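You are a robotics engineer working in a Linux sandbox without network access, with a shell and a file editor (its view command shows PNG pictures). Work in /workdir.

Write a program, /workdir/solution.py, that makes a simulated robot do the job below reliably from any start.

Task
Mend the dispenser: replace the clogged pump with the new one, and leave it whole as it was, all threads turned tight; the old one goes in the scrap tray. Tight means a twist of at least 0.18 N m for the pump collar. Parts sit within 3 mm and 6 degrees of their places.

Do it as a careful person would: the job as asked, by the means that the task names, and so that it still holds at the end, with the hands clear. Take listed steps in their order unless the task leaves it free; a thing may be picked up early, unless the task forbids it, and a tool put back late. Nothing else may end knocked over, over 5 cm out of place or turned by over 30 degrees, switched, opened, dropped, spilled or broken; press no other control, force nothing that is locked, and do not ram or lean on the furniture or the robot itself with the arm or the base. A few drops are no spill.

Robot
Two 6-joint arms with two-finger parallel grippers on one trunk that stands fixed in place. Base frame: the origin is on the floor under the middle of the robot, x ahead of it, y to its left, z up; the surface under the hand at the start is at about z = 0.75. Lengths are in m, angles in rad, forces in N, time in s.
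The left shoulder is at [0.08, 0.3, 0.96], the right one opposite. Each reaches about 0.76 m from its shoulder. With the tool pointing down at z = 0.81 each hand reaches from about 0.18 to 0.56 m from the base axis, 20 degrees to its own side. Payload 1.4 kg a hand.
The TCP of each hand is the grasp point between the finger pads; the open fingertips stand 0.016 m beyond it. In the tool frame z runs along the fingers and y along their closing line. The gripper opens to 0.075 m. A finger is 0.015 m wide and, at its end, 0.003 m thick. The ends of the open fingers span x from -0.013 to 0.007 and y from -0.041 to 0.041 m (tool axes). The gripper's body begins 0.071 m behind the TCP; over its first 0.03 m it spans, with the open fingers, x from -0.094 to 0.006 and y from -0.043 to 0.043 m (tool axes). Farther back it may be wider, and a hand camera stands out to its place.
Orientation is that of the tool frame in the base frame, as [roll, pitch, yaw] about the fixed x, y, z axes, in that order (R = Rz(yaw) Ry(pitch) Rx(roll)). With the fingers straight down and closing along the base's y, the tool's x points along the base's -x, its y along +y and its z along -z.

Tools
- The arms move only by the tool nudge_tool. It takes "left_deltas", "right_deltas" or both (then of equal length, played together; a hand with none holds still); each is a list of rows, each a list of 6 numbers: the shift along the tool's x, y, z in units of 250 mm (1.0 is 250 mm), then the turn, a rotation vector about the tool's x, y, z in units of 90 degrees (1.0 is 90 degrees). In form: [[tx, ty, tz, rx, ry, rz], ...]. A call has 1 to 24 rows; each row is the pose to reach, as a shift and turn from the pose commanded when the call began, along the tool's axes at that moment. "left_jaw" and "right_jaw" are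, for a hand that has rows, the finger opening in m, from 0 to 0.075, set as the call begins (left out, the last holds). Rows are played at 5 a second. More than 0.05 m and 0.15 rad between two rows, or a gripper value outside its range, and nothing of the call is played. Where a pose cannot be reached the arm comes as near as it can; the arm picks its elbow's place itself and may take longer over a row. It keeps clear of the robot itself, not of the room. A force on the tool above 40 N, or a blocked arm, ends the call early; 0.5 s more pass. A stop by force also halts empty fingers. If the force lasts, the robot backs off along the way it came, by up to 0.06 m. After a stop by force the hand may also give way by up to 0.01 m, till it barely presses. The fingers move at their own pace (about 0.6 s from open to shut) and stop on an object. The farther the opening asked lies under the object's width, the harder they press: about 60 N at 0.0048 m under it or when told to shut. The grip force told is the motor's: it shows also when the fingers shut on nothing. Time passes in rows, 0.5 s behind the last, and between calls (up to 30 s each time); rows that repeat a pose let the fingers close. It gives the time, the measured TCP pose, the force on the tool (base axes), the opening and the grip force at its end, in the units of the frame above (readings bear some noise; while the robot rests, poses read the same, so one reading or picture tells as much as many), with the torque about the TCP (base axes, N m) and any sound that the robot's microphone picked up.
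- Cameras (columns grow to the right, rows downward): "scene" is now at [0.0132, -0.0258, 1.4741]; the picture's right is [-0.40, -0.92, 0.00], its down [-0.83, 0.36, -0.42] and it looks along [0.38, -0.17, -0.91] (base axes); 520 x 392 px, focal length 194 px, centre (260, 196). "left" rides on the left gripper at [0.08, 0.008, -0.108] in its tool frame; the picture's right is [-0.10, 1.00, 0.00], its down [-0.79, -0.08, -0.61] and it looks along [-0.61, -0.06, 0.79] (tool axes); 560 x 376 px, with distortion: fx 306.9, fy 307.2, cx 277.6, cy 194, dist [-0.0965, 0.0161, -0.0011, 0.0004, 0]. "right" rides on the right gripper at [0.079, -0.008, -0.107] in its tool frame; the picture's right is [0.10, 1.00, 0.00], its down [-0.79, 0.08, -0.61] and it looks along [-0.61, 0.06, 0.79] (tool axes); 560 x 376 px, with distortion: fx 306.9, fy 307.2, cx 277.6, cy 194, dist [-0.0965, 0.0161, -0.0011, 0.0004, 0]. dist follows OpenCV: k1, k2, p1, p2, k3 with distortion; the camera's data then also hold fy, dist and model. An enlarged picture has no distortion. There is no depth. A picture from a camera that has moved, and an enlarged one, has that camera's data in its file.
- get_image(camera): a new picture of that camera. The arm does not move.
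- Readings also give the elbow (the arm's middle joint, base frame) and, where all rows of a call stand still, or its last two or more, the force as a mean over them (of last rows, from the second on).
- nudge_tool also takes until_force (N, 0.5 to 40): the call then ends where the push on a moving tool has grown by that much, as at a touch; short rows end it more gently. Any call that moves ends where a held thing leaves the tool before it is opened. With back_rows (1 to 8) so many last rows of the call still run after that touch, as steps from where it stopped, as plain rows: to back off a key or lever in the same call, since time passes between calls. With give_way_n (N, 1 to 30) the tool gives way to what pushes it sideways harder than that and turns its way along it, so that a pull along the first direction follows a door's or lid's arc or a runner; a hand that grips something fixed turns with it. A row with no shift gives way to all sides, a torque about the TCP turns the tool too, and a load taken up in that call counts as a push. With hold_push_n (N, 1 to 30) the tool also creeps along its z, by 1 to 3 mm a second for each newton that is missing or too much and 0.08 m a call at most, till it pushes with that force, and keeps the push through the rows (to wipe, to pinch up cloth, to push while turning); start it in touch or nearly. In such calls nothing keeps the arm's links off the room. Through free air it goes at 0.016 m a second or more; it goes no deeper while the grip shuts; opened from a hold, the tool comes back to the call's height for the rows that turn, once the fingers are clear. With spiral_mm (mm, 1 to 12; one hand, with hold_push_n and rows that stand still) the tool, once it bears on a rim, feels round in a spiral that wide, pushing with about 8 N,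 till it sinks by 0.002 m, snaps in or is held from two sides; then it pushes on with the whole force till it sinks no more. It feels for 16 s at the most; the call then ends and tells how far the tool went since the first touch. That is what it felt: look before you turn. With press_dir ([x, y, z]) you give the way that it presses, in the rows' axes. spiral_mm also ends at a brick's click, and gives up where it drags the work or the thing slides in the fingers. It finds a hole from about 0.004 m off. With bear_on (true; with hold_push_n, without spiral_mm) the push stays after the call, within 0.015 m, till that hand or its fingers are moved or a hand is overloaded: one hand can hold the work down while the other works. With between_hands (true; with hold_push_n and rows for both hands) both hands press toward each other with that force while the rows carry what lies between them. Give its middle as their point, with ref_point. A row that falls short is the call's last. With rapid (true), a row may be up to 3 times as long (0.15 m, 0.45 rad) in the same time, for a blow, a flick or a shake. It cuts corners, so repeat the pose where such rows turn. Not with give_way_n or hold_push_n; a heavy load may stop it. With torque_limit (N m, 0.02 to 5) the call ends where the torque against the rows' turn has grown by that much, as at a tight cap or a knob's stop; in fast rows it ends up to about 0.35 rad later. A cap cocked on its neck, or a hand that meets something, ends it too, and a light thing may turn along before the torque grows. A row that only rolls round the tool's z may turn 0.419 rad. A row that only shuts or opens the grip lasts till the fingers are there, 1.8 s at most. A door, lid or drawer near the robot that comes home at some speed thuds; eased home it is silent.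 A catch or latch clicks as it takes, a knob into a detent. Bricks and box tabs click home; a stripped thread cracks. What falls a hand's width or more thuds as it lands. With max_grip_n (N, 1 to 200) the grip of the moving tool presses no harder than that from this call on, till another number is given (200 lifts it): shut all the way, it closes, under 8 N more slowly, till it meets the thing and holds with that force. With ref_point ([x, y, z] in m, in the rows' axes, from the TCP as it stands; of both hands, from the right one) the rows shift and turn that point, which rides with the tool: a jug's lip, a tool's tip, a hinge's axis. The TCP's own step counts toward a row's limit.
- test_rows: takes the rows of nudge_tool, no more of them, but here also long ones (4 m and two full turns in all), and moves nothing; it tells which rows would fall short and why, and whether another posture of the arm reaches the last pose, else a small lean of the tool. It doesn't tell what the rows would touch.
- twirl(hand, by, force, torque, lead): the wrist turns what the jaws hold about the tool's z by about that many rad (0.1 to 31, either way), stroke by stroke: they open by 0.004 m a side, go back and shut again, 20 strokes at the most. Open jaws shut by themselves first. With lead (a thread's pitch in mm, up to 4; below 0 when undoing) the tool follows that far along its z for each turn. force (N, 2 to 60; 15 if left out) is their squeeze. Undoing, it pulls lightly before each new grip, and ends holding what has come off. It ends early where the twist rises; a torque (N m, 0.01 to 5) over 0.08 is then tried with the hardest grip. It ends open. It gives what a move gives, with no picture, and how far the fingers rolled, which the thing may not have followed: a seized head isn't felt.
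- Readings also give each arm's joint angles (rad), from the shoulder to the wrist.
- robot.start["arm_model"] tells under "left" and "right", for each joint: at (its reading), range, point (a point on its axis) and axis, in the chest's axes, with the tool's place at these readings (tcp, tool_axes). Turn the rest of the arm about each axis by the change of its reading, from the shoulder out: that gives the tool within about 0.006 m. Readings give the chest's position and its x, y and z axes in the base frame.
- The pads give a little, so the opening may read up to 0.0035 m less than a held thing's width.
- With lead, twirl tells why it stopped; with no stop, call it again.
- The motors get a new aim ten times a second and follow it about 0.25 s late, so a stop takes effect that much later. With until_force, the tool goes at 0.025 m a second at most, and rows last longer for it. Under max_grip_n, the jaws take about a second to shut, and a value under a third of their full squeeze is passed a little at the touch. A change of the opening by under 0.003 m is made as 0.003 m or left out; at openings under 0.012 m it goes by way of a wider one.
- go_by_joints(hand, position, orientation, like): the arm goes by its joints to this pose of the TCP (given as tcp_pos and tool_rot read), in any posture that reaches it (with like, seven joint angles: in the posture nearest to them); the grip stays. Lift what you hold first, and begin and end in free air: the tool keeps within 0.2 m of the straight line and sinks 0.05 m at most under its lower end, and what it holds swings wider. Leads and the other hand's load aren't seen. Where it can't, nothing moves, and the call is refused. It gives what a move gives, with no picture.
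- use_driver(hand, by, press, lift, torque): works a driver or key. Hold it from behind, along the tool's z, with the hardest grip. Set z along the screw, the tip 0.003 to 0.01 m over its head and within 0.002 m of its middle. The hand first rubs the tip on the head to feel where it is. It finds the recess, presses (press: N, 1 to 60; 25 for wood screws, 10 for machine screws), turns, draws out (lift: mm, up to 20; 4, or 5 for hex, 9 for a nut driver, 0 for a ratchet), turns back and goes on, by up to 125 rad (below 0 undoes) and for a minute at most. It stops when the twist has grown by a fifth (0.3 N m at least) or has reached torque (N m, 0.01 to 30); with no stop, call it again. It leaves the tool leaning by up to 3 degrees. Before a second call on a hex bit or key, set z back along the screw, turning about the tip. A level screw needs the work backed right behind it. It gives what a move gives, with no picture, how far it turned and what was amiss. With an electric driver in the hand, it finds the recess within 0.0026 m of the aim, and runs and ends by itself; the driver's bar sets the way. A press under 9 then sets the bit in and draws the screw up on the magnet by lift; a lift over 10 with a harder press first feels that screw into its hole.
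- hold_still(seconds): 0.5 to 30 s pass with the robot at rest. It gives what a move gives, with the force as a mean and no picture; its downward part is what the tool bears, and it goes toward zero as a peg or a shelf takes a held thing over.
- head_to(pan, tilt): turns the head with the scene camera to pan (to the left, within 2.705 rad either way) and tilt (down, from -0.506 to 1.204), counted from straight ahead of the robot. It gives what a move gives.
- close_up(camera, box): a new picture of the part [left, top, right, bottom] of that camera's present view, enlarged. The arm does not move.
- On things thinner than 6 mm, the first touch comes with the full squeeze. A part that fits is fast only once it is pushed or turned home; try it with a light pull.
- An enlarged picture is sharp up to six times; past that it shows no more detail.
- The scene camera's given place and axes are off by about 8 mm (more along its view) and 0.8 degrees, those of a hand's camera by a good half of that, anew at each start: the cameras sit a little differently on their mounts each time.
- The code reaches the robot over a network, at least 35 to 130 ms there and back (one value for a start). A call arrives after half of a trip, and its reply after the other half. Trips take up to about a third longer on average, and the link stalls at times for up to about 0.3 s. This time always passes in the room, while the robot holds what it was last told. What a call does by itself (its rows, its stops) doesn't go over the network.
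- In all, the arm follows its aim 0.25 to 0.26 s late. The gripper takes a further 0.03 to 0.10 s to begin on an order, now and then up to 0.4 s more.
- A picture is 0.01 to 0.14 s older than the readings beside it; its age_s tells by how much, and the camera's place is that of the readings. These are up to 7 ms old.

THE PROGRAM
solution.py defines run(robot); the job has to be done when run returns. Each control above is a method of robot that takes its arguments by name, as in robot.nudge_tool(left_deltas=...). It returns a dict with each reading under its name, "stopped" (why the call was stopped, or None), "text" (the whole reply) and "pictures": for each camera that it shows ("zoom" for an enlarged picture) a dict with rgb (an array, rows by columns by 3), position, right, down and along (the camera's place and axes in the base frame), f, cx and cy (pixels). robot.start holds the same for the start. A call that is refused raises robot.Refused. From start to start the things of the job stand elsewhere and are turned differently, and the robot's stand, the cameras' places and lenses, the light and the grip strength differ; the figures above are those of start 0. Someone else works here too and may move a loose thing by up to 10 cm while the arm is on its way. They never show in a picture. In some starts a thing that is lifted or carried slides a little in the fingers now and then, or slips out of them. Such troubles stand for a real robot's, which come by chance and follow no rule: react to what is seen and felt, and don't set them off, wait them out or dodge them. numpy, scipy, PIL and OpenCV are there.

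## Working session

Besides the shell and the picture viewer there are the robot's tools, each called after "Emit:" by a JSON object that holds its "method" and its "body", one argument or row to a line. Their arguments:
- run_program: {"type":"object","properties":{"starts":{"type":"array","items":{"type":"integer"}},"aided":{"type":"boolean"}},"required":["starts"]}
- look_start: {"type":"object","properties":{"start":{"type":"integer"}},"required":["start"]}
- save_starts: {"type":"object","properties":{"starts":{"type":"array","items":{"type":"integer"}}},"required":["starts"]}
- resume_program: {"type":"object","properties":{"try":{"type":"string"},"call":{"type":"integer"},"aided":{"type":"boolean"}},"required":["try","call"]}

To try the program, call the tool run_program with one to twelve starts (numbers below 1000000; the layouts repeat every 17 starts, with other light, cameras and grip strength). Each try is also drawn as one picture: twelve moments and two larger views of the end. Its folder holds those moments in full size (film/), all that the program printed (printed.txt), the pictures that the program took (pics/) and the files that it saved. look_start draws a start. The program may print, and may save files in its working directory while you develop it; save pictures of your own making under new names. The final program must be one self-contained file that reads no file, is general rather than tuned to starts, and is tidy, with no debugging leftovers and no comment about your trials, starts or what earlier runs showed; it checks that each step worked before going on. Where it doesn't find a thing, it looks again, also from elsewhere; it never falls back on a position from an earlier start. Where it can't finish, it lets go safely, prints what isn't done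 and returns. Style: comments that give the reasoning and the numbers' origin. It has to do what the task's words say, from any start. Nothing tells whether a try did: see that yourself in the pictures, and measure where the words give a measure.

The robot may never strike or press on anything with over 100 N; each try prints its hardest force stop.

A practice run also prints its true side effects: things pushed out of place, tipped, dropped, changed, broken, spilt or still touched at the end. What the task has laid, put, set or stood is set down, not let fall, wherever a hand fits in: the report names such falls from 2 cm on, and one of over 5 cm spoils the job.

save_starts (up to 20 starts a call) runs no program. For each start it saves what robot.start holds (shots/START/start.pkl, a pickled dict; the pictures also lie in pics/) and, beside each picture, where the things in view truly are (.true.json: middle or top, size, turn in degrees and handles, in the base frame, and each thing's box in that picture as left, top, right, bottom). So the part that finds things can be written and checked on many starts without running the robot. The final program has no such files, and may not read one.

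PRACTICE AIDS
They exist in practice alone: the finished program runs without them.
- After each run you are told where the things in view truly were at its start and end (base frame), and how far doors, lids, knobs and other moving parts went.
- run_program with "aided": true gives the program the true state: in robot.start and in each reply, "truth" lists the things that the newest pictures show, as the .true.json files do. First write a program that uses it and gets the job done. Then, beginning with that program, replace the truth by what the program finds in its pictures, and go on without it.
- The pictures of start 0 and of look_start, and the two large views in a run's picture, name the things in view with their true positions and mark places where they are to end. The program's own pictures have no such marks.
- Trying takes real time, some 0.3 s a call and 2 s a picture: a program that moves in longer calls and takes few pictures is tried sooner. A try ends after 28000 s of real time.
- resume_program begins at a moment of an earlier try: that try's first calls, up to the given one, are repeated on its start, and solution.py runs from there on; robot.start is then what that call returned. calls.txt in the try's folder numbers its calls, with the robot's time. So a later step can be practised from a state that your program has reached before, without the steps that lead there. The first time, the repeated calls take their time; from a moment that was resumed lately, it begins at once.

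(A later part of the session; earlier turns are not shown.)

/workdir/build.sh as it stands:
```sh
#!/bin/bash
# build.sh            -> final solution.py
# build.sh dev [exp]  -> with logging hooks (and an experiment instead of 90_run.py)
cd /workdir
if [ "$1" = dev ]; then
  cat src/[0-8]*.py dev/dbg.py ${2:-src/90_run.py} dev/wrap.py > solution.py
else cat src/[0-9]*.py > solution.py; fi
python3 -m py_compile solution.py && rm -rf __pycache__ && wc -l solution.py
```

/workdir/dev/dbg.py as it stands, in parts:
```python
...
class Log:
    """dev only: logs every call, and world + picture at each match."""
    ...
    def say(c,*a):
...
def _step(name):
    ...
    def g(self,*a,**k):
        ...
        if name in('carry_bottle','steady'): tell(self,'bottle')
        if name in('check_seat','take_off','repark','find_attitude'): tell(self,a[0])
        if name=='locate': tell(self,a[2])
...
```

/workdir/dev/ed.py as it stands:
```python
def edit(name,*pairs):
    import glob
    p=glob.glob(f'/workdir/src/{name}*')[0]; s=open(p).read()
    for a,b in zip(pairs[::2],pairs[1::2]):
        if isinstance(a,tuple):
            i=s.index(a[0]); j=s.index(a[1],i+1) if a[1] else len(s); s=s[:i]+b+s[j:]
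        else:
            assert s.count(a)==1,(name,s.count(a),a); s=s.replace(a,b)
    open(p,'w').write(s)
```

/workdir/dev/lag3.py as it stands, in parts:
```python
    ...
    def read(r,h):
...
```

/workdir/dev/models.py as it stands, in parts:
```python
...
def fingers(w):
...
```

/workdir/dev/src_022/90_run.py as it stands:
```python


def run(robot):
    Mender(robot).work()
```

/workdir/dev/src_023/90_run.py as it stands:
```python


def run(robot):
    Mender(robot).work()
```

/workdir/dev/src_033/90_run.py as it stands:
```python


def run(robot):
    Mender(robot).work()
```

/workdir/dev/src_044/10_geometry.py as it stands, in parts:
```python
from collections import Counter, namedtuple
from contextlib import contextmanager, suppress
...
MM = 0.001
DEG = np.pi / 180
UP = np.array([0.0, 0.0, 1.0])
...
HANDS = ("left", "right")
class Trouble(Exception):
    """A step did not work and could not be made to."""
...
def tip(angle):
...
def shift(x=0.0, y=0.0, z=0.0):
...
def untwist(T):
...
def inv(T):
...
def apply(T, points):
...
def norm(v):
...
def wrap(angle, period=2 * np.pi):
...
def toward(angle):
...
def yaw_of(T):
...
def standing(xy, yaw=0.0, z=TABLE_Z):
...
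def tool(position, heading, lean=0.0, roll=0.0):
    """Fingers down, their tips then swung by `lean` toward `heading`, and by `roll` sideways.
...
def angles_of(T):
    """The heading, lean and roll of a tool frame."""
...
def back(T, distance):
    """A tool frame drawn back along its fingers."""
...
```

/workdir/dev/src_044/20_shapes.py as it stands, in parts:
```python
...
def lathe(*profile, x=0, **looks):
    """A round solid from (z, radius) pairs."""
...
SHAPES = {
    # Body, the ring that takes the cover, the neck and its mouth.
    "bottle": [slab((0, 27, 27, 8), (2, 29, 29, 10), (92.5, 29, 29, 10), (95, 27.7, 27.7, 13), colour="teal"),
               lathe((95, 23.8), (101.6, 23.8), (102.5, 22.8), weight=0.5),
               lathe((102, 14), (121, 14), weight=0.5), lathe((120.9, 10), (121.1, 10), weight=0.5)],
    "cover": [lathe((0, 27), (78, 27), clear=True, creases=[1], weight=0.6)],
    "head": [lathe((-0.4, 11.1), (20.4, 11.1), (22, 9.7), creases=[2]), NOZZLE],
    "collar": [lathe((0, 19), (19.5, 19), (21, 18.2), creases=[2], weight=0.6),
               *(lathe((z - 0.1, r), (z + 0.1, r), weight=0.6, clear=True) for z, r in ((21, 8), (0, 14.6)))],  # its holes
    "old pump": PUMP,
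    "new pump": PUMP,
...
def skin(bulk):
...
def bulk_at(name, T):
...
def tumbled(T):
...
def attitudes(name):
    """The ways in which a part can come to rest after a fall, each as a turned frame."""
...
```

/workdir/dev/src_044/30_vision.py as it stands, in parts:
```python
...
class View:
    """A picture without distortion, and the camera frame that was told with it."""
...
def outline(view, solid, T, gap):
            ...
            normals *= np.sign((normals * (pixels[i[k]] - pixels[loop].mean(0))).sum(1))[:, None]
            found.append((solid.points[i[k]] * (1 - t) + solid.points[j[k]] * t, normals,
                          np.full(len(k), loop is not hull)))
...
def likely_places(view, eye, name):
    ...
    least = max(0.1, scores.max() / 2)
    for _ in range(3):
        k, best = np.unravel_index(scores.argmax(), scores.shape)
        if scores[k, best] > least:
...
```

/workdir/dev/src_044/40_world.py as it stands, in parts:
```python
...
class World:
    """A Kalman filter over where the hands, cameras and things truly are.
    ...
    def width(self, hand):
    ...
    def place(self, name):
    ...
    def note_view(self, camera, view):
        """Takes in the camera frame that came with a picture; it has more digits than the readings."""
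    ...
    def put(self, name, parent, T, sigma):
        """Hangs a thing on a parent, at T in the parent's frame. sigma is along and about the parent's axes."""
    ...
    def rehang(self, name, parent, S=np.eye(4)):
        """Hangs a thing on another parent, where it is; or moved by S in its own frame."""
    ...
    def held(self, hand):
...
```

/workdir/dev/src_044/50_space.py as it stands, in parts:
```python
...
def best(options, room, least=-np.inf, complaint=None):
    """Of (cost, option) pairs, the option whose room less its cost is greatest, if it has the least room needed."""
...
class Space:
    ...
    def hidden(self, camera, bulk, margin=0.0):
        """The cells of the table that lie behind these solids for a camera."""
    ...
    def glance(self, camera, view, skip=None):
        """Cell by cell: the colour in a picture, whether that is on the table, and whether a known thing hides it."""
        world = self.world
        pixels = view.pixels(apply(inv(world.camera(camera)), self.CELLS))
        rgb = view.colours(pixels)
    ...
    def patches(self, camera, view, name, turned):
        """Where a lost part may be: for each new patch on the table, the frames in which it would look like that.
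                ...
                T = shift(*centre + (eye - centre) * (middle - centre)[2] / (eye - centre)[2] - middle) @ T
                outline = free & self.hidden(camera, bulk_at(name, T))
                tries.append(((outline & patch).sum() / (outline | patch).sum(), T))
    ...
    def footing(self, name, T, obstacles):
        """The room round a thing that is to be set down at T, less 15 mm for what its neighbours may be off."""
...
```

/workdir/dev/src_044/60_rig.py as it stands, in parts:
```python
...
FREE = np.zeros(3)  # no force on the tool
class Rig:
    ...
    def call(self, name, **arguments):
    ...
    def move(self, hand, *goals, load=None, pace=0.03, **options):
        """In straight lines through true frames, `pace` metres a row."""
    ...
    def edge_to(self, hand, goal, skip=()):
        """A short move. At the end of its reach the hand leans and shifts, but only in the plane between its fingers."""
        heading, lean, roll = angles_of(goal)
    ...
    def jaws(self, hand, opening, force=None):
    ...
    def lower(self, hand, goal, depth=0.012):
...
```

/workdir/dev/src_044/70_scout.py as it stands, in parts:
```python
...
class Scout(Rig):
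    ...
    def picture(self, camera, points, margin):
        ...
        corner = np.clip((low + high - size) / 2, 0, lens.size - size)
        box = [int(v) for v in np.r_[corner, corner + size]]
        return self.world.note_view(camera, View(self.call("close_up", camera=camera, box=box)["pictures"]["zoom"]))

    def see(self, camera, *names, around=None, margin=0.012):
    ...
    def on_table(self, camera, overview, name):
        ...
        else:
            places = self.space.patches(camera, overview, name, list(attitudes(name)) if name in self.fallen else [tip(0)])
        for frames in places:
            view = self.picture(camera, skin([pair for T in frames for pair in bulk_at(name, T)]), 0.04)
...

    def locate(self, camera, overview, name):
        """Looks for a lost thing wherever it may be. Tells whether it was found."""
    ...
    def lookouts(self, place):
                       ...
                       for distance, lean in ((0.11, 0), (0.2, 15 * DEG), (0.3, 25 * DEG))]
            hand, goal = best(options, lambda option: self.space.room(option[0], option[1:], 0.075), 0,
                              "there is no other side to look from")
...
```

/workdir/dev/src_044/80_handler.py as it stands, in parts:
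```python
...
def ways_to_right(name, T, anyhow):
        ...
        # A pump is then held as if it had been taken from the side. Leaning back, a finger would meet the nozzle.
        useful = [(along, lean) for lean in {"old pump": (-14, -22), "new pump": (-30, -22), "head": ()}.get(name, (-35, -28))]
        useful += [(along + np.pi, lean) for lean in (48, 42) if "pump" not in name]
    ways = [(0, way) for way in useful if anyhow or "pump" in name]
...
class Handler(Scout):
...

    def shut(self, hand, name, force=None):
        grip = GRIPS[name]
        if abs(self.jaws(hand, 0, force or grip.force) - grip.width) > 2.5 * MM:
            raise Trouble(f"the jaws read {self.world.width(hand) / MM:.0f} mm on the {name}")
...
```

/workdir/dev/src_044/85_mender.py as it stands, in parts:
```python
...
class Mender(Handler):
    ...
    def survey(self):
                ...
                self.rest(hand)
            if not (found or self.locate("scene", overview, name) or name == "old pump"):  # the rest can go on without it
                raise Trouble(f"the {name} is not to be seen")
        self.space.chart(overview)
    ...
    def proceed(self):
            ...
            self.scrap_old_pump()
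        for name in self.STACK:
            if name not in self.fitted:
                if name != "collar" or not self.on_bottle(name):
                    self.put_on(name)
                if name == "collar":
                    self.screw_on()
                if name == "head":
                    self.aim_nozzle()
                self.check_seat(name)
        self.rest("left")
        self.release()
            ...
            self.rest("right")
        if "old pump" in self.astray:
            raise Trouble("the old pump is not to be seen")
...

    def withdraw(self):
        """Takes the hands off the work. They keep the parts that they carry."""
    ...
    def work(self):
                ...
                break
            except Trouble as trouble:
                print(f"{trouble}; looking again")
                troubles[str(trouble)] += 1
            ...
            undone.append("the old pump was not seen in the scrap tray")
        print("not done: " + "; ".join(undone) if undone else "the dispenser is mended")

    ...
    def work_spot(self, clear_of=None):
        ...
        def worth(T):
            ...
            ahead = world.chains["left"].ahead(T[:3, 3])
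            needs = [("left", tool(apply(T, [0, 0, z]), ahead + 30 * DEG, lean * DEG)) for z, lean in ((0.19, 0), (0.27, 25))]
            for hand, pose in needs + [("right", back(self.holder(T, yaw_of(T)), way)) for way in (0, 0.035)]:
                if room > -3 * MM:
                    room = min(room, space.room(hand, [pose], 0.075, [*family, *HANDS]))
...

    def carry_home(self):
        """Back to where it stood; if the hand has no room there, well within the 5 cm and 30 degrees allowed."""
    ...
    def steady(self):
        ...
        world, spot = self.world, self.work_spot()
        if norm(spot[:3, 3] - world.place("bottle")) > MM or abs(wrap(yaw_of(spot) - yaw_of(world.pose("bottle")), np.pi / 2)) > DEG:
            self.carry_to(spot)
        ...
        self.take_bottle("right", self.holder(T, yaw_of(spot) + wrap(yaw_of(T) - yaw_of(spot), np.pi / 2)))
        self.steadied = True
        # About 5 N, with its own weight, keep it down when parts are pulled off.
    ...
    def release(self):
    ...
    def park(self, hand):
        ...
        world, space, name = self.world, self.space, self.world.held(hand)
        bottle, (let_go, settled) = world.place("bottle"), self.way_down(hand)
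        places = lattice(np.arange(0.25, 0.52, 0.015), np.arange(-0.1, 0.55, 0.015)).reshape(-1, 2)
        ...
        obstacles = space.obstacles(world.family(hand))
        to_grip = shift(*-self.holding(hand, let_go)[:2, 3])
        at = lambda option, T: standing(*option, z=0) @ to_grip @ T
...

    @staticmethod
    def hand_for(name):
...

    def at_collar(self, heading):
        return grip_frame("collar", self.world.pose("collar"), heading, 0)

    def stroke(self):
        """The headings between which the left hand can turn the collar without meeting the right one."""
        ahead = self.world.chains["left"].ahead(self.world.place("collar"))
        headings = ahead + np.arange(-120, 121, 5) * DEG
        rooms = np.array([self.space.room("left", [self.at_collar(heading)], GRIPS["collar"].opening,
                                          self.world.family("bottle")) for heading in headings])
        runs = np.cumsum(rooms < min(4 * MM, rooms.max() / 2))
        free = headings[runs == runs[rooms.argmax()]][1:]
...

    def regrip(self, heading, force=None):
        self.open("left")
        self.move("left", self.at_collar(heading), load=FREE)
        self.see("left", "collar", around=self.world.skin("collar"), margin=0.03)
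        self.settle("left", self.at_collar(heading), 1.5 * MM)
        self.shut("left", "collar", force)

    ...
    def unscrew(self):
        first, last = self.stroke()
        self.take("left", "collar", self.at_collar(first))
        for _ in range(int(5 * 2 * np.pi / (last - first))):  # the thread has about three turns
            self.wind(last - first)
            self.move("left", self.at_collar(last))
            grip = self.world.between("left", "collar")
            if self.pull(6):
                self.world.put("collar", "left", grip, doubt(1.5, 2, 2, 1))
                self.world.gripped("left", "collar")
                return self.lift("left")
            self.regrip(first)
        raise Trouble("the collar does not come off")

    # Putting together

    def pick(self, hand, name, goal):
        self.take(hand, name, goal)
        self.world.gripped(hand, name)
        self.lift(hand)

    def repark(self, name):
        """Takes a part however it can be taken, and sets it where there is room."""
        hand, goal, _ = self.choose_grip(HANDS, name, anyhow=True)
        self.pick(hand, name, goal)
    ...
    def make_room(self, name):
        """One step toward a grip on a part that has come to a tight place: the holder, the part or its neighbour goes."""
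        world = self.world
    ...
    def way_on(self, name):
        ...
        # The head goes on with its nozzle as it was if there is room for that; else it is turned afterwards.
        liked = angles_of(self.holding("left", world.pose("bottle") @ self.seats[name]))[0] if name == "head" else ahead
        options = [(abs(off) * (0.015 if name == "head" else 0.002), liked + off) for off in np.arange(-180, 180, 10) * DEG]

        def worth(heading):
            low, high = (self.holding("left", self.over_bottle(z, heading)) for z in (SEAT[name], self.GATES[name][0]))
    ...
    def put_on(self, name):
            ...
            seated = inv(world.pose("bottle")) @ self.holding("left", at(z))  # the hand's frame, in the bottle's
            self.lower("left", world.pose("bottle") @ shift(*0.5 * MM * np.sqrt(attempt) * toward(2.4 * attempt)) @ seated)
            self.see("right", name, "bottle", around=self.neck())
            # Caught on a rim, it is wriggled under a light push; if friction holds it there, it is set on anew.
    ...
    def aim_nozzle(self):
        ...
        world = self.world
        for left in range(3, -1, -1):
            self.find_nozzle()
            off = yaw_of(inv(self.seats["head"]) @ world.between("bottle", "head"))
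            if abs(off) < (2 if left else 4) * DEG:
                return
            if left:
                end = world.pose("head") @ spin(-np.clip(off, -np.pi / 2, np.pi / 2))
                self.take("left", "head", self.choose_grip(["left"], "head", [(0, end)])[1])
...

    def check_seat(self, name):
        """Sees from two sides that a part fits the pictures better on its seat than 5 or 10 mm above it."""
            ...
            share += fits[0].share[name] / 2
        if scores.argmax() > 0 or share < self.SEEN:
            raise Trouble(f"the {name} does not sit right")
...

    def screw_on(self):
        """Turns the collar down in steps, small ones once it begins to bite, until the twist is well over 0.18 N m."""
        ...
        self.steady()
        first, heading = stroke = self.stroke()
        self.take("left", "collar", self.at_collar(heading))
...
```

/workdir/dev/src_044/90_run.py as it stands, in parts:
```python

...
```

```bash
cd /workdir/dev; cat > /tmp/e.py <<'E'
from ed import edit
edit('10', 'from collections import Counter, namedtuple', '''"""Replaces the clogged pump of a soap dispenser.

Cover, head and collar come off, the old pump goes into the scrap tray, and the
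new pump, collar, head and cover go on. The arms are soft and their readings are
off by up to 2 cm, while the parts fit to about a millimetre. So every grip and
every fit is led by pictures, and one filter keeps what they have shown.

Lengths are in m, angles in rad and forces in N, unless a comment says otherwise.
A frame is a 4 x 4 matrix.
"""

from collections import Counter, namedtuple''')
edit('20', ('    "collar": [lathe((0, 19)', '    "old pump"'), '''    # Body, and the rims of its two holes.
    "collar": [lathe((0, 19), (19.5, 19), (21, 18.2), creases=[2], weight=0.6),
               *(lathe((z - 0.1, r), (z + 0.1, r), weight=0.6, clear=True) for z, r in ((21, 8), (0, 14.6)))],
''')
edit('30', ('        k, best = np.unravel_index', None), '''        k, top = np.unravel_index(scores.argmax(), scores.shape)
        if scores[k, top] > least:
            yield standing(places[top], yaws[k])
        scores[:, norm(places - places[top]) < 0.05] = 0
''')
edit('50', ('                outline = free & self.hidden', '            found.append'), '''                shadow = free & self.hidden(camera, bulk_at(name, T))
                tries.append(((shadow & patch).sum() / (shadow | patch).sum(), T))
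            top = max(overlap for overlap, _ in tries)
            near = 1 / (1 + (norm((centre - last[:3, 3])[:2]) / 0.3) ** 2)  # it is moved 0.1 m, or rolls farther
''')
edit('60', '"""A short move. At the end of its reach the hand leans and shifts, but only in the plane between its fingers."""',
 '"""A short move. At the end of its reach the hand leans and shifts, in the plane between its fingers."""')
edit('70', '''        box = [int(v) for v in np.r_[corner, corner + size]]
        return self.world.note_view(camera, View(self.call("close_up", camera=camera, box=box)["pictures"]["zoom"]))
''','''        reply = self.call("close_up", camera=camera, box=[int(v) for v in np.r_[corner, corner + size]])
        return self.world.note_view(camera, View(reply["pictures"]["zoom"]))
''',
'''            places = self.space.patches(camera, overview, name, list(attitudes(name)) if name in self.fallen else [tip(0)])
''','''            turned = list(attitudes(name)) if name in self.fallen else [np.eye(4)]
            places = self.space.patches(camera, overview, name, turned)
''',
('        world = self.world\n        if (np.abs(apply(inv(world.pose("scrap"))', '    def locate'), '''        world, rim = self.world, SHAPES["scrap"][0].points.max(0)
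        if (np.abs(apply(inv(world.pose("scrap")), world.skin("old pump"))) > rim)[:, :2].any():
            world.rehang("old pump", None)

''',
('        for _ in range(3):\n            options = [(novelty', '            hand, goal = best'), '''        views = [(heading, tool([*(place - distance * toward(heading))[:2], 1.05], heading, lean * DEG))
                 for heading in np.arange(0, 360, 15) * DEG for distance, lean in ((0.11, 0), (0.2, 15), (0.3, 25))]
        for _ in range(3):
            options = [(novelty(heading, tried), (hand, T))
                       for hand in HANDS if not self.world.held(hand) for heading, T in views]
''')
edit('80', '''        useful = [(along, lean) for lean in {"old pump": (-14, -22), "new pump": (-30, -22), "head": ()}.get(name, (-35, -28))]
''','''        leans_back = {"old pump": (-14, -22), "new pump": (-30, -22), "head": ()}.get(name, (-35, -28))
        useful = [(along, lean) for lean in leans_back]
''')
edit('85', '''            if not (found or self.locate("scene", overview, name) or name == "old pump"):  # the rest can go on without it
''','''            # The mending can go on without the old pump.
            if not (found or self.locate("scene", overview, name) or name == "old pump"):
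''',
('        for name in self.STACK:\n            if name not in self.fitted:', '        if "old pump" in self.astray'), '''        for name in self.STACK:
            if name not in self.fitted:
                self.fit(name)
        self.rest("left")
        self.release()
        self.rest("right")
        if not self.at_home(0.01):
            self.carry_home()
            self.rest("right")
''',
'''    def withdraw(self):''', '''    def fit(self, name):
        if name != "collar" or not self.on_bottle(name):
            self.put_on(name)
        if name == "collar":
            self.screw_on()
        if name == "head":
            self.aim_nozzle()
        if not self.sits_right(name):
            if name == "collar":  # it may be cocked on the thread
                self.unscrew()
            raise Trouble(f"the {name} does not sit right")
        self.world.put(name, "bottle", self.seats[name], World.SEATED)
        self.fitted.add(name)

    def withdraw(self):''',
'''            except Trouble as trouble:
''','''            except (Trouble, ValueError) as trouble:  # the latter from a search or a fit that had nothing to go by
''',
'''        print("not done: "''','''        if not self.at_home(0.04):
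            undone.append("the dispenser is not back in its place")
        print("not done: "''',
('            needs = [("left", tool(apply', '                if room > -3'), '''            needs = [("left", tool(apply(T, z * UP), ahead + 30 * DEG, lean * DEG))
                     for z, lean in ((0.19, 0), (0.27, 25))]
            needs += [("right", back(self.holder(T, yaw_of(T)), way)) for way in (0, 0.035)]
            for hand, pose in needs:
''',
'''    def carry_home(self):''', '''    def at_home(self, within):
        """Whether the bottle is where it stood; a turn counts by how far it moves points 5 cm from the axis."""
        way = np.eye(4) if self.home is None else inv(self.home) @ self.world.pose("bottle")
        return norm(untwist(way) * np.repeat([1, 0.05], 3)) < within

    def carry_home(self):''',
('        if norm(spot[:3, 3] - world.place("bottle")) > MM or', '        self.steadied = True'), '''        askew = lambda: wrap(yaw_of(world.pose("bottle")) - yaw_of(spot), np.pi / 2)
        if norm(spot[:3, 3] - world.place("bottle")) > MM or abs(askew()) > DEG:
            self.carry_to(spot)
        T = world.pose("bottle")
        self.take_bottle("right", self.holder(T, yaw_of(spot) + askew()))
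''',
'bottle, (let_go, settled) = world.place("bottle")','bottle, (released, settled) = world.place("bottle")',
('        to_grip = shift(*-self.holding(hand, let_go)', '    @staticmethod'), '''        to_grip = shift(*-self.holding(hand, released)[:2, 3])
        at = lambda option, T: standing(*option, z=0) @ to_grip @ T

        def worth(option):
            T, grip = at(option, settled), self.holding(hand, at(option, released))
            room = space.footing(name, T, obstacles)
            if room >= 0:
                room = min(room, self.grip_room(hand, name, grip, 0.06 if aside else 0.02))
            if room >= 0 and tumbled(T):  # it has to be set right from there
                grips = [grip_frame(name, T, *way) for cost, *way in ways_to_right(name, T, True) if not cost]
                room = min(room, max(self.grip_room(self.hand_for(name), name, grip, skip=HANDS) for grip in grips))
            return room

        option = best(options, worth, 0, f"there is no room to put the {name} down")
        self.set_down(hand, at(option, released), at(option, settled))

''',
('    def at_collar(self, heading):', '    def stroke'), '''    def at_collar(self, heading):
        """The pads end 6 mm ahead of the TCP, so the collar is kept a little behind it."""
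        return grip_frame("collar", self.world.pose("collar"), heading, 0) @ shift(x=1.5 * MM)

    def round_collar(self, start, end, load=None):
        """Turns the hand about the collar's axis. The readings' error changes on the way, so that is given in parts."""
        headings = np.linspace(start, end, int(abs(end - start) / (30 * DEG)) + 2)[1:]
        self.move("left", *map(self.at_collar, headings), load=load)

''',
'''    def regrip(self, heading, force=None):
        self.open("left")
        self.move("left", self.at_collar(heading), load=FREE)
''','''    def regrip(self, start, heading):
        self.open("left")
        self.round_collar(start, heading, FREE)
''',
'self.shut("left", "collar", force)','self.shut("left", "collar")',
'            self.move("left", self.at_collar(last))\n','            self.round_collar(first, last)\n',
'self.regrip(first)','self.regrip(last, first)',
'"""One step toward a grip on a part that has come to a tight place: the holder, the part or its neighbour goes."""',
'"""One step toward a grip on a part in a tight place: the holder, the part or its neighbour goes."""',
('        liked = angles_of(self.holding("left", world.pose("bottle") @ self.seats', '        def worth(heading)'), '''        liked, price = ahead, 2 * MM
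        if name == "head":
            liked, price = angles_of(self.holding("left", world.pose("bottle") @ self.seats[name]))[0], 15 * MM
        options = [(price * abs(off), liked + off) for off in np.arange(-180, 180, 10) * DEG]

''',
'''            self.lower("left", world.pose("bottle") @ shift(*0.5 * MM * np.sqrt(attempt) * toward(2.4 * attempt)) @ seated)
''','''            spiral = shift(*0.5 * MM * np.sqrt(attempt) * toward(2.4 * attempt))  # each attempt a little aside
            self.lower("left", world.pose("bottle") @ spiral @ seated)
''',
'for left in range(3, -1, -1):','for turns_left in range(3, -1, -1):',
'(2 if left else 4)','(2 if turns_left else 4)','            if left:\n','            if turns_left:\n',
'def check_seat(self, name):','def sits_right(self, name):',
('        if scores.argmax() > 0 or share', '    def screw_on'), '''        return scores.argmax() == 0 and share >= self.SEEN

''',
('        first, heading = stroke = self.stroke()', None), '''        first, last = self.stroke()
        self.take("left", "collar", self.at_collar(last))
        heading, torque = last, 0
        for _ in range(150):  # three turns take about 70 steps
            step = 15 * DEG if torque < self.BITES else 4 * DEG
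            if heading - step < first - 5 * DEG:
                self.regrip(heading, last)
                heading = last
            heading -= step
            self.wind(-step)
            self.move("left", self.at_collar(heading), load=3 * UP)
            if abs(world.width("left") - GRIPS["collar"].width) > 2.5 * MM:
                raise Trouble("the fingers slid off the collar")
            torque = world.readings["left_moment"][2]
            if torque > self.BITES:
                torque = self.call("hold_still", seconds=1)["left_moment"][2]
                if torque > self.TIGHT:
                    break
        else:
            raise Trouble("the collar does not get tight")
        self.open("left")
        self.back_off("left")
''')
edit('80', '''    def shut(self, hand, name, force=None):
        grip = GRIPS[name]
        if abs(self.jaws(hand, 0, force or grip.force)''','''    def shut(self, hand, name):
        grip = GRIPS[name]
        if abs(self.jaws(hand, 0, grip.force)''')
E
PYTHONPATH=.:$PYTHONPATH python3 /tmp/e.py; sed -i "s/'check_seat'/'sits_right'/g" dbg.py; cd ..; awk 'length>120 {print FILENAME":"FNR": "length}' src/*.py; ./build.sh dev; grep -n 'Hmm\|check_seat' src/*.py
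cat > /tmp/unused.py <<'E'
import ast,re,glob
s=''.join(open(f).read() for f in sorted(glob.glob('/workdir/src/[0-9]*.py')))
t=ast.parse(s)
names=set()
for n in ast.walk(t):
    if isinstance(n,(ast.FunctionDef,ast.ClassDef)): names.add(n.name)
    if isinstance(n,ast.Name) and isinstance(n.ctx,ast.Store): names.add(n.id)
    if isinstance(n,ast.Attribute) and isinstance(n.ctx,ast.Store): names.add(n.attr)
    if isinstance(n,ast.arg): names.add(n.arg)
print([n for n in names if len(re.findall(r'\b%s\b'%n,s))<2])
for f in ast.walk(t):
    if isinstance(f,ast.FunctionDef):
        st={n.id for n in ast.walk(f) if isinstance(n,ast.Name) and isinstance(n.ctx,ast.Store)}|{a.arg for a in f.args.args}
        ld={n.id for n in ast.walk(f) if isinstance(n,ast.Name) and isinstance(n.ctx,ast.Load)}
        if st-ld-{'_','self'}: print(f.name,st-ld-{'_','self'})
E
python3 /tmp/unused.py
```

```text
2432 solution.py
[]
```

```bash
cd /workdir; cat > dev/slip.py <<'E'

import zlib
PARTS=['old pump','new pump','head','collar','cover','new pump']
def run(robot):
    rng=np.random.default_rng(zlib.crc32(robot.start['pictures']['scene']['rgb'].tobytes()))
    part=PARTS[rng.integers(len(PARTS))]; count=[int(rng.integers(1 if 'pump' in part else 2))]; frac=rng.uniform(.25,.85)
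    class M(Mender):
        def play(m,hand,aims,jaw=None,**o):
            play=super().play
            if m.world.held(hand)==part and count[0]>=0 and norm((aims[-1]-m.aim[hand])[:2,3])>.06:
                count[0]-=1
                if count[0]<0:
                    k=max(int(frac*(len(aims)-2)),1); play(hand,aims[:k],jaw,**o)
                    Log.say('!! DROP',part,np.round(m.world.place(part),3)); print('DROP',part,np.round(m.world.place(part),3))
                    play(hand,[aims[k]],min(GRIPS[part].width+.012,.075)); play(hand,[aims[k]],0)
                    return play(hand,aims[k:],jaw,**o)
            return play(hand,aims,jaw,**o)
    M(robot).work()
E
./build.sh dev dev/slip.py
```

```text
2446 solution.py
```

Emit:
{"method": "run_program", "body": {
  "starts": [0,2,4],
  "aided": true
}}

```text
start 0: the program ran to its end; ended at 1290 s after 972 calls; force stops 0; side effects: none; picture: runs/046_start0/film.png
truly, at the start (base frame, m): hand wash dispenser middle [0.384, -0.127, 0.81], turned -57.0 degrees; new pump middle [0.422, 0.195, 0.826], turned -82.0 degrees; pump head middle [0.38, -0.129, 0.904], turned -57.0 degrees; pump collar middle [0.384, -0.127, 0.867], turned -57.0 degrees; dust cover middle [0.384, -0.127, 0.884], turned -57.0 degrees; disp scrap top [0.345, -0.354, 0.754], turned -127.0 degrees; scrap tray middle [0.345, -0.354, 0.759], turned -127.0 degrees; green spares tray middle [0.422, 0.195, 0.793], turned -82.0 degrees; crumpled wet wipe middle [0.594, -0.326, 0.762], its own corners [[0.528, -0.287, 0.778], [0.56, -0.363, 0.753], [0.63, -0.38, 0.77], [0.619, -0.283, 0.753]], 54% lying open; pack of wet wipes middle [0.64, -0.442, 0.759]; plastic basket middle [0.673, -0.393, 0.788],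 turned -90.0 degrees; folded wet wipe middle [0.708, -0.32, 0.755], its own corners [[0.675, -0.282, 0.753], [0.674, -0.282, 0.753], [0.675, -0.283, 0.754], [0.676, -0.282, 0.754]], 27% lying open; leaflet middle [0.634, -0.027, 0.883], turned -85.0 degrees
truly, at the end (base frame, m): hand wash dispenser middle [0.387, -0.131, 0.81], turned -59.0 degrees; new pump middle [0.388, -0.13, 0.839], turned -106.0 degrees; pump head middle [0.385, -0.133, 0.904], turned -54.0 degrees; pump collar middle [0.387, -0.131, 0.867], turned -49.0 degrees; dust cover middle [0.387, -0.131, 0.884], turned -46.0 degrees; clogged pump middle [0.342, -0.355, 0.764], turned -38.0 degrees; disp scrap top [0.345, -0.354, 0.754], turned -127.0 degrees; scrap tray middle [0.345, -0.354, 0.759], turned -127.0 degrees; green spares tray middle [0.421, 0.195, 0.793], turned -82.0 degrees; crumpled wet wipe middle [0.594, -0.326, 0.762], its own corners [[0.528, -0.287, 0.778], [0.56, -0.363, 0.753], [0.63, -0.38, 0.77], [0.619, -0.283, 0.753]], 54% lying open
the bottle slipped out of the left hand; looking again
something holds the left hand back; looking again
DROP head [0.28 0.21 0.91]
the head slipped out of the left hand; looking again
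the dispenser is mended

start 2: the program ran to its end; ended at 1175 s after 915 calls; force stops 0; side effects: none; picture: runs/046_start2/film.png
truly, at the start (base frame, m): hand wash dispenser middle [0.459, 0.171, 0.81], turned -164.0 degrees; new pump middle [0.447, 0.327, 0.826], turned -67.0 degrees; pump head middle [0.458, 0.175, 0.904], turned -164.0 degrees; pump collar middle [0.459, 0.171, 0.867], turned -164.0 degrees; dust cover middle [0.459, 0.171, 0.884], turned -164.0 degrees; clogged pump middle [0.459, 0.171, 0.839], turned -164.0 degrees; disp scrap top [0.367, -0.294, 0.754], turned -105.0 degrees; green spares tray middle [0.446, 0.327, 0.793], turned -67.0 degrees; scrap tray middle [0.367, -0.294, 0.759], turned -105.0 degrees; crumpled wet wipe middle [0.644, -0.226, 0.762], its own corners [[0.578, -0.187, 0.778], [0.61, -0.263, 0.753], [0.68, -0.28, 0.77], [0.669, -0.183, 0.753]], 54% lying open; fresh wet wipe middle [0.69, -0.341, 0.76], its own corners [[0.614, -0.322, 0.76], [0.615, -0.36, 0.76], [0.765, -0.36, 0.76], [0.764, -0.322, 0.76]], 65% lying open; pack of wet wipes middle [0.69, -0.342, 0.759]; plastic basket middle [0.723, -0.293, 0.788], turned -90.0 degrees; leaflet middle [0.719, 0.16, 0.883], turned -90.0 degrees; folded wet wipe middle [0.758, -0.22, 0.755], its own corners [[0.725, -0.182, 0.753], [0.724, -0.182, 0.753], [0.725, -0.183, 0.754], [0.726, -0.182, 0.754]], 27% lying open; dish cloth middle [0.593, -0.642, 0.751], its own corners [[0.498, -0.543, 0.751], [0.493, -0.731, 0.751], [0.681, -0.738, 0.751], [0.687, -0.55, 0.751]], 100% lying open
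truly, at the end (base frame, m): hand wash dispenser middle [0.466, 0.169, 0.81], turned -163.0 degrees; new pump middle [0.466, 0.17, 0.839], turned -104.0 degrees; pump head middle [0.465, 0.174, 0.904], turned -164.0 degrees; pump collar middle [0.466, 0.169, 0.867], turned -76.0 degrees; dust cover middle [0.466, 0.169, 0.884], turned -168.0 degrees; clogged pump middle [0.366, -0.297, 0.764], turned 173.0 degrees; disp scrap top [0.367, -0.295, 0.754], turned -105.0 degrees; scrap tray middle [0.367, -0.295, 0.759], turned -105.0 degrees; green spares tray middle [0.446, 0.327, 0.793], turned -67.0 degrees
DROP cover [0.3  0.35 0.93]
the cover slipped out of the left hand; looking again
the dispenser is mended

start 4: the program ran to its end; ended at 971 s after 788 calls; force stops 0; side effects: none; picture: runs/046_start4/film.png
truly, at the start (base frame, m): hand wash dispenser middle [0.5, 0.136, 0.81], turned -47.0 degrees; pump head middle [0.496, 0.133, 0.904], turned -47.0 degrees; pump collar middle [0.5, 0.136, 0.867], turned -47.0 degrees; dust cover middle [0.5, 0.136, 0.884], turned -47.0 degrees; clogged pump middle [0.5, 0.136, 0.839], turned -47.0 degrees; disp scrap top [0.452, -0.176, 0.754], turned -101.0 degrees; green spares tray middle [0.508, 0.401, 0.793], turned -125.0 degrees; scrap tray middle [0.452, -0.176, 0.759], turned -101.0 degrees; leaflet middle [0.724, 0.231, 0.883], turned -88.0 degrees; crumpled wet wipe middle [0.694, -0.176, 0.762], its own corners [[0.628, -0.137, 0.778], [0.66, -0.213, 0.753], [0.73, -0.23, 0.77], [0.719, -0.133, 0.753]], 54% lying open; fresh wet wipe middle [0.74, -0.291, 0.76], its own corners [[0.664, -0.272, 0.76], [0.665, -0.31, 0.76], [0.815, -0.31, 0.76], [0.814, -0.272, 0.76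]], 65% lying open; pack of wet wipes middle [0.74, -0.292, 0.759]; plastic basket middle [0.773, -0.243, 0.788], turned -90.0 degrees; dish cloth middle [0.643, -0.592, 0.751], its own corners [[0.548, -0.493, 0.751], [0.543, -0.681, 0.751], [0.731, -0.688, 0.751], [0.737, -0.5, 0.751]], 100% lying open; folded wet wipe middle [0.808, -0.17, 0.755], its own corners [[0.775, -0.132, 0.753], [0.774, -0.132, 0.753], [0.775, -0.133, 0.754], [0.776, -0.132, 0.754]], 27% lying open
truly, at the end (base frame, m): hand wash dispenser middle [0.505, 0.128, 0.81], turned -49.0 degrees; new pump middle [0.505, 0.128, 0.839], turned 111.0 degrees; pump head middle [0.502, 0.125, 0.904], turned -49.0 degrees; pump collar middle [0.505, 0.128, 0.867], turned -80.0 degrees; dust cover middle [0.505, 0.128, 0.884], turned -76.0 degrees; clogged pump middle [0.45, -0.179, 0.764], turned 9.0 degrees; disp scrap top [0.452, -0.176, 0.754], turned -101.0 degrees; green spares tray middle [0.507, 0.401, 0.793], turned -125.0 degrees; scrap tray middle [0.452, -0.176, 0.759], turned -101.0 degrees
truly, parts that move: spray bottle trigger turns from 0 (shut) to 20 (open) degrees: -0 at the start, -0 to -0 on the way, -0 at the end; foot talc flip lid turns from 0 (shut) to 150 (open) degrees: -0 at the start, -0 to -0 on the way, -0 at the end
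DROP old pump [ 0.39 -0.04  0.83]
the old pump slipped out of the right hand; looking again
the dispenser is mended
```

```bash
cd /workdir; grep -nE '^!!|^>>' runs/046_start0/log.txt | cut -c1-200 | head -24; grep -E '= (head|bottle)' runs/046_start0/log.txt | tail -8
```

```text
3:>> survey  @2 t3
7:>> locate scene scrap @7 t9
27:>> locate scene spares @10 t9
47:>> locate scene bottle @13 t9
73:>> take_off cover @19 t31
74:>> steady  @19 t31
75:>> carry_bottle  @19 t31
92:>> withdraw  @35 t61
93:!! TROUBLE the bottle slipped out of the left hand [('take_off', 1951), ('steady', 1879), ('carry_to', 1859), ('carry_bottle', 1853), ('lift', 1611), ('inspect', 1580), ('feel', 1576)]
100:>> survey  @43 t74
107:>> locate left bottle @52 t81
126:>> take_off cover @56 t91
127:>> steady  @56 t91
128:>> carry_bottle  @56 t91
146:>> set_down left @73 t120
148:>> withdraw  @74 t124
149:!! TROUBLE something holds the left hand back [('take_off', 1951), ('steady', 1879), ('carry_to', 1859), ('carry_bottle', 1854), ('set_down', 1635), ('bring', 1615), ('travel', 1225)]
157:>> survey  @83 t138
163:>> locate scene bottle @90 t141
186:>> take_off cover @93 t141
187:>> steady  @93 t141
227:>> park left @130 t194
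228:>> set_down left @130 t194
245:>> take_off head @146 t210
    = bottle est [374.6, 63.7, 750.1] yaw -55 tilt 0.1 TRUE(#779) [0.37, 0.061, 0.81] z [0.75, 0.871] yaw -60.0 tilt 0
    = bottle est [373.9, 62.8, 750.0] yaw -57 tilt 0.0 TRUE(#812) [0.37, 0.06, 0.81] z [0.75, 0.871] yaw -60.0 tilt 0
    = head est [375.0, 62.8, 892.9] yaw -46 tilt 0.3 TRUE(#841) [0.368, 0.057, 0.904] z [0.893, 0.915] yaw -46.0 tilt 0
    = bottle est [374.0, 63.0, 750.0] yaw -57 tilt 0.0 TRUE(#841) [0.369, 0.06, 0.81] z [0.75, 0.871] yaw -60.0 tilt 0
    = head est [374.7, 61.5, 893.2] yaw -56 tilt 0.4 TRUE(#860) [0.367, 0.058, 0.904] z [0.893, 0.915] yaw -55.0 tilt 0
    = bottle est [373.7, 60.8, 750.0] yaw -58 tilt 0.0 TRUE(#860) [0.369, 0.06, 0.81] z [0.75, 0.871] yaw -60.0 tilt 0
    = head est [374.6, 63.0, 893.3] yaw -56 tilt 0.3 TRUE(#864) [0.367, 0.058, 0.904] z [0.893, 0.915] yaw -55.0 tilt 0
    = bottle est [392.9, -129.1, 750.0] yaw -57 tilt 0.0 TRUE(#971) [0.387, -0.131, 0.81] z [0.75, 0.871] yaw -59.0 tilt 0
```

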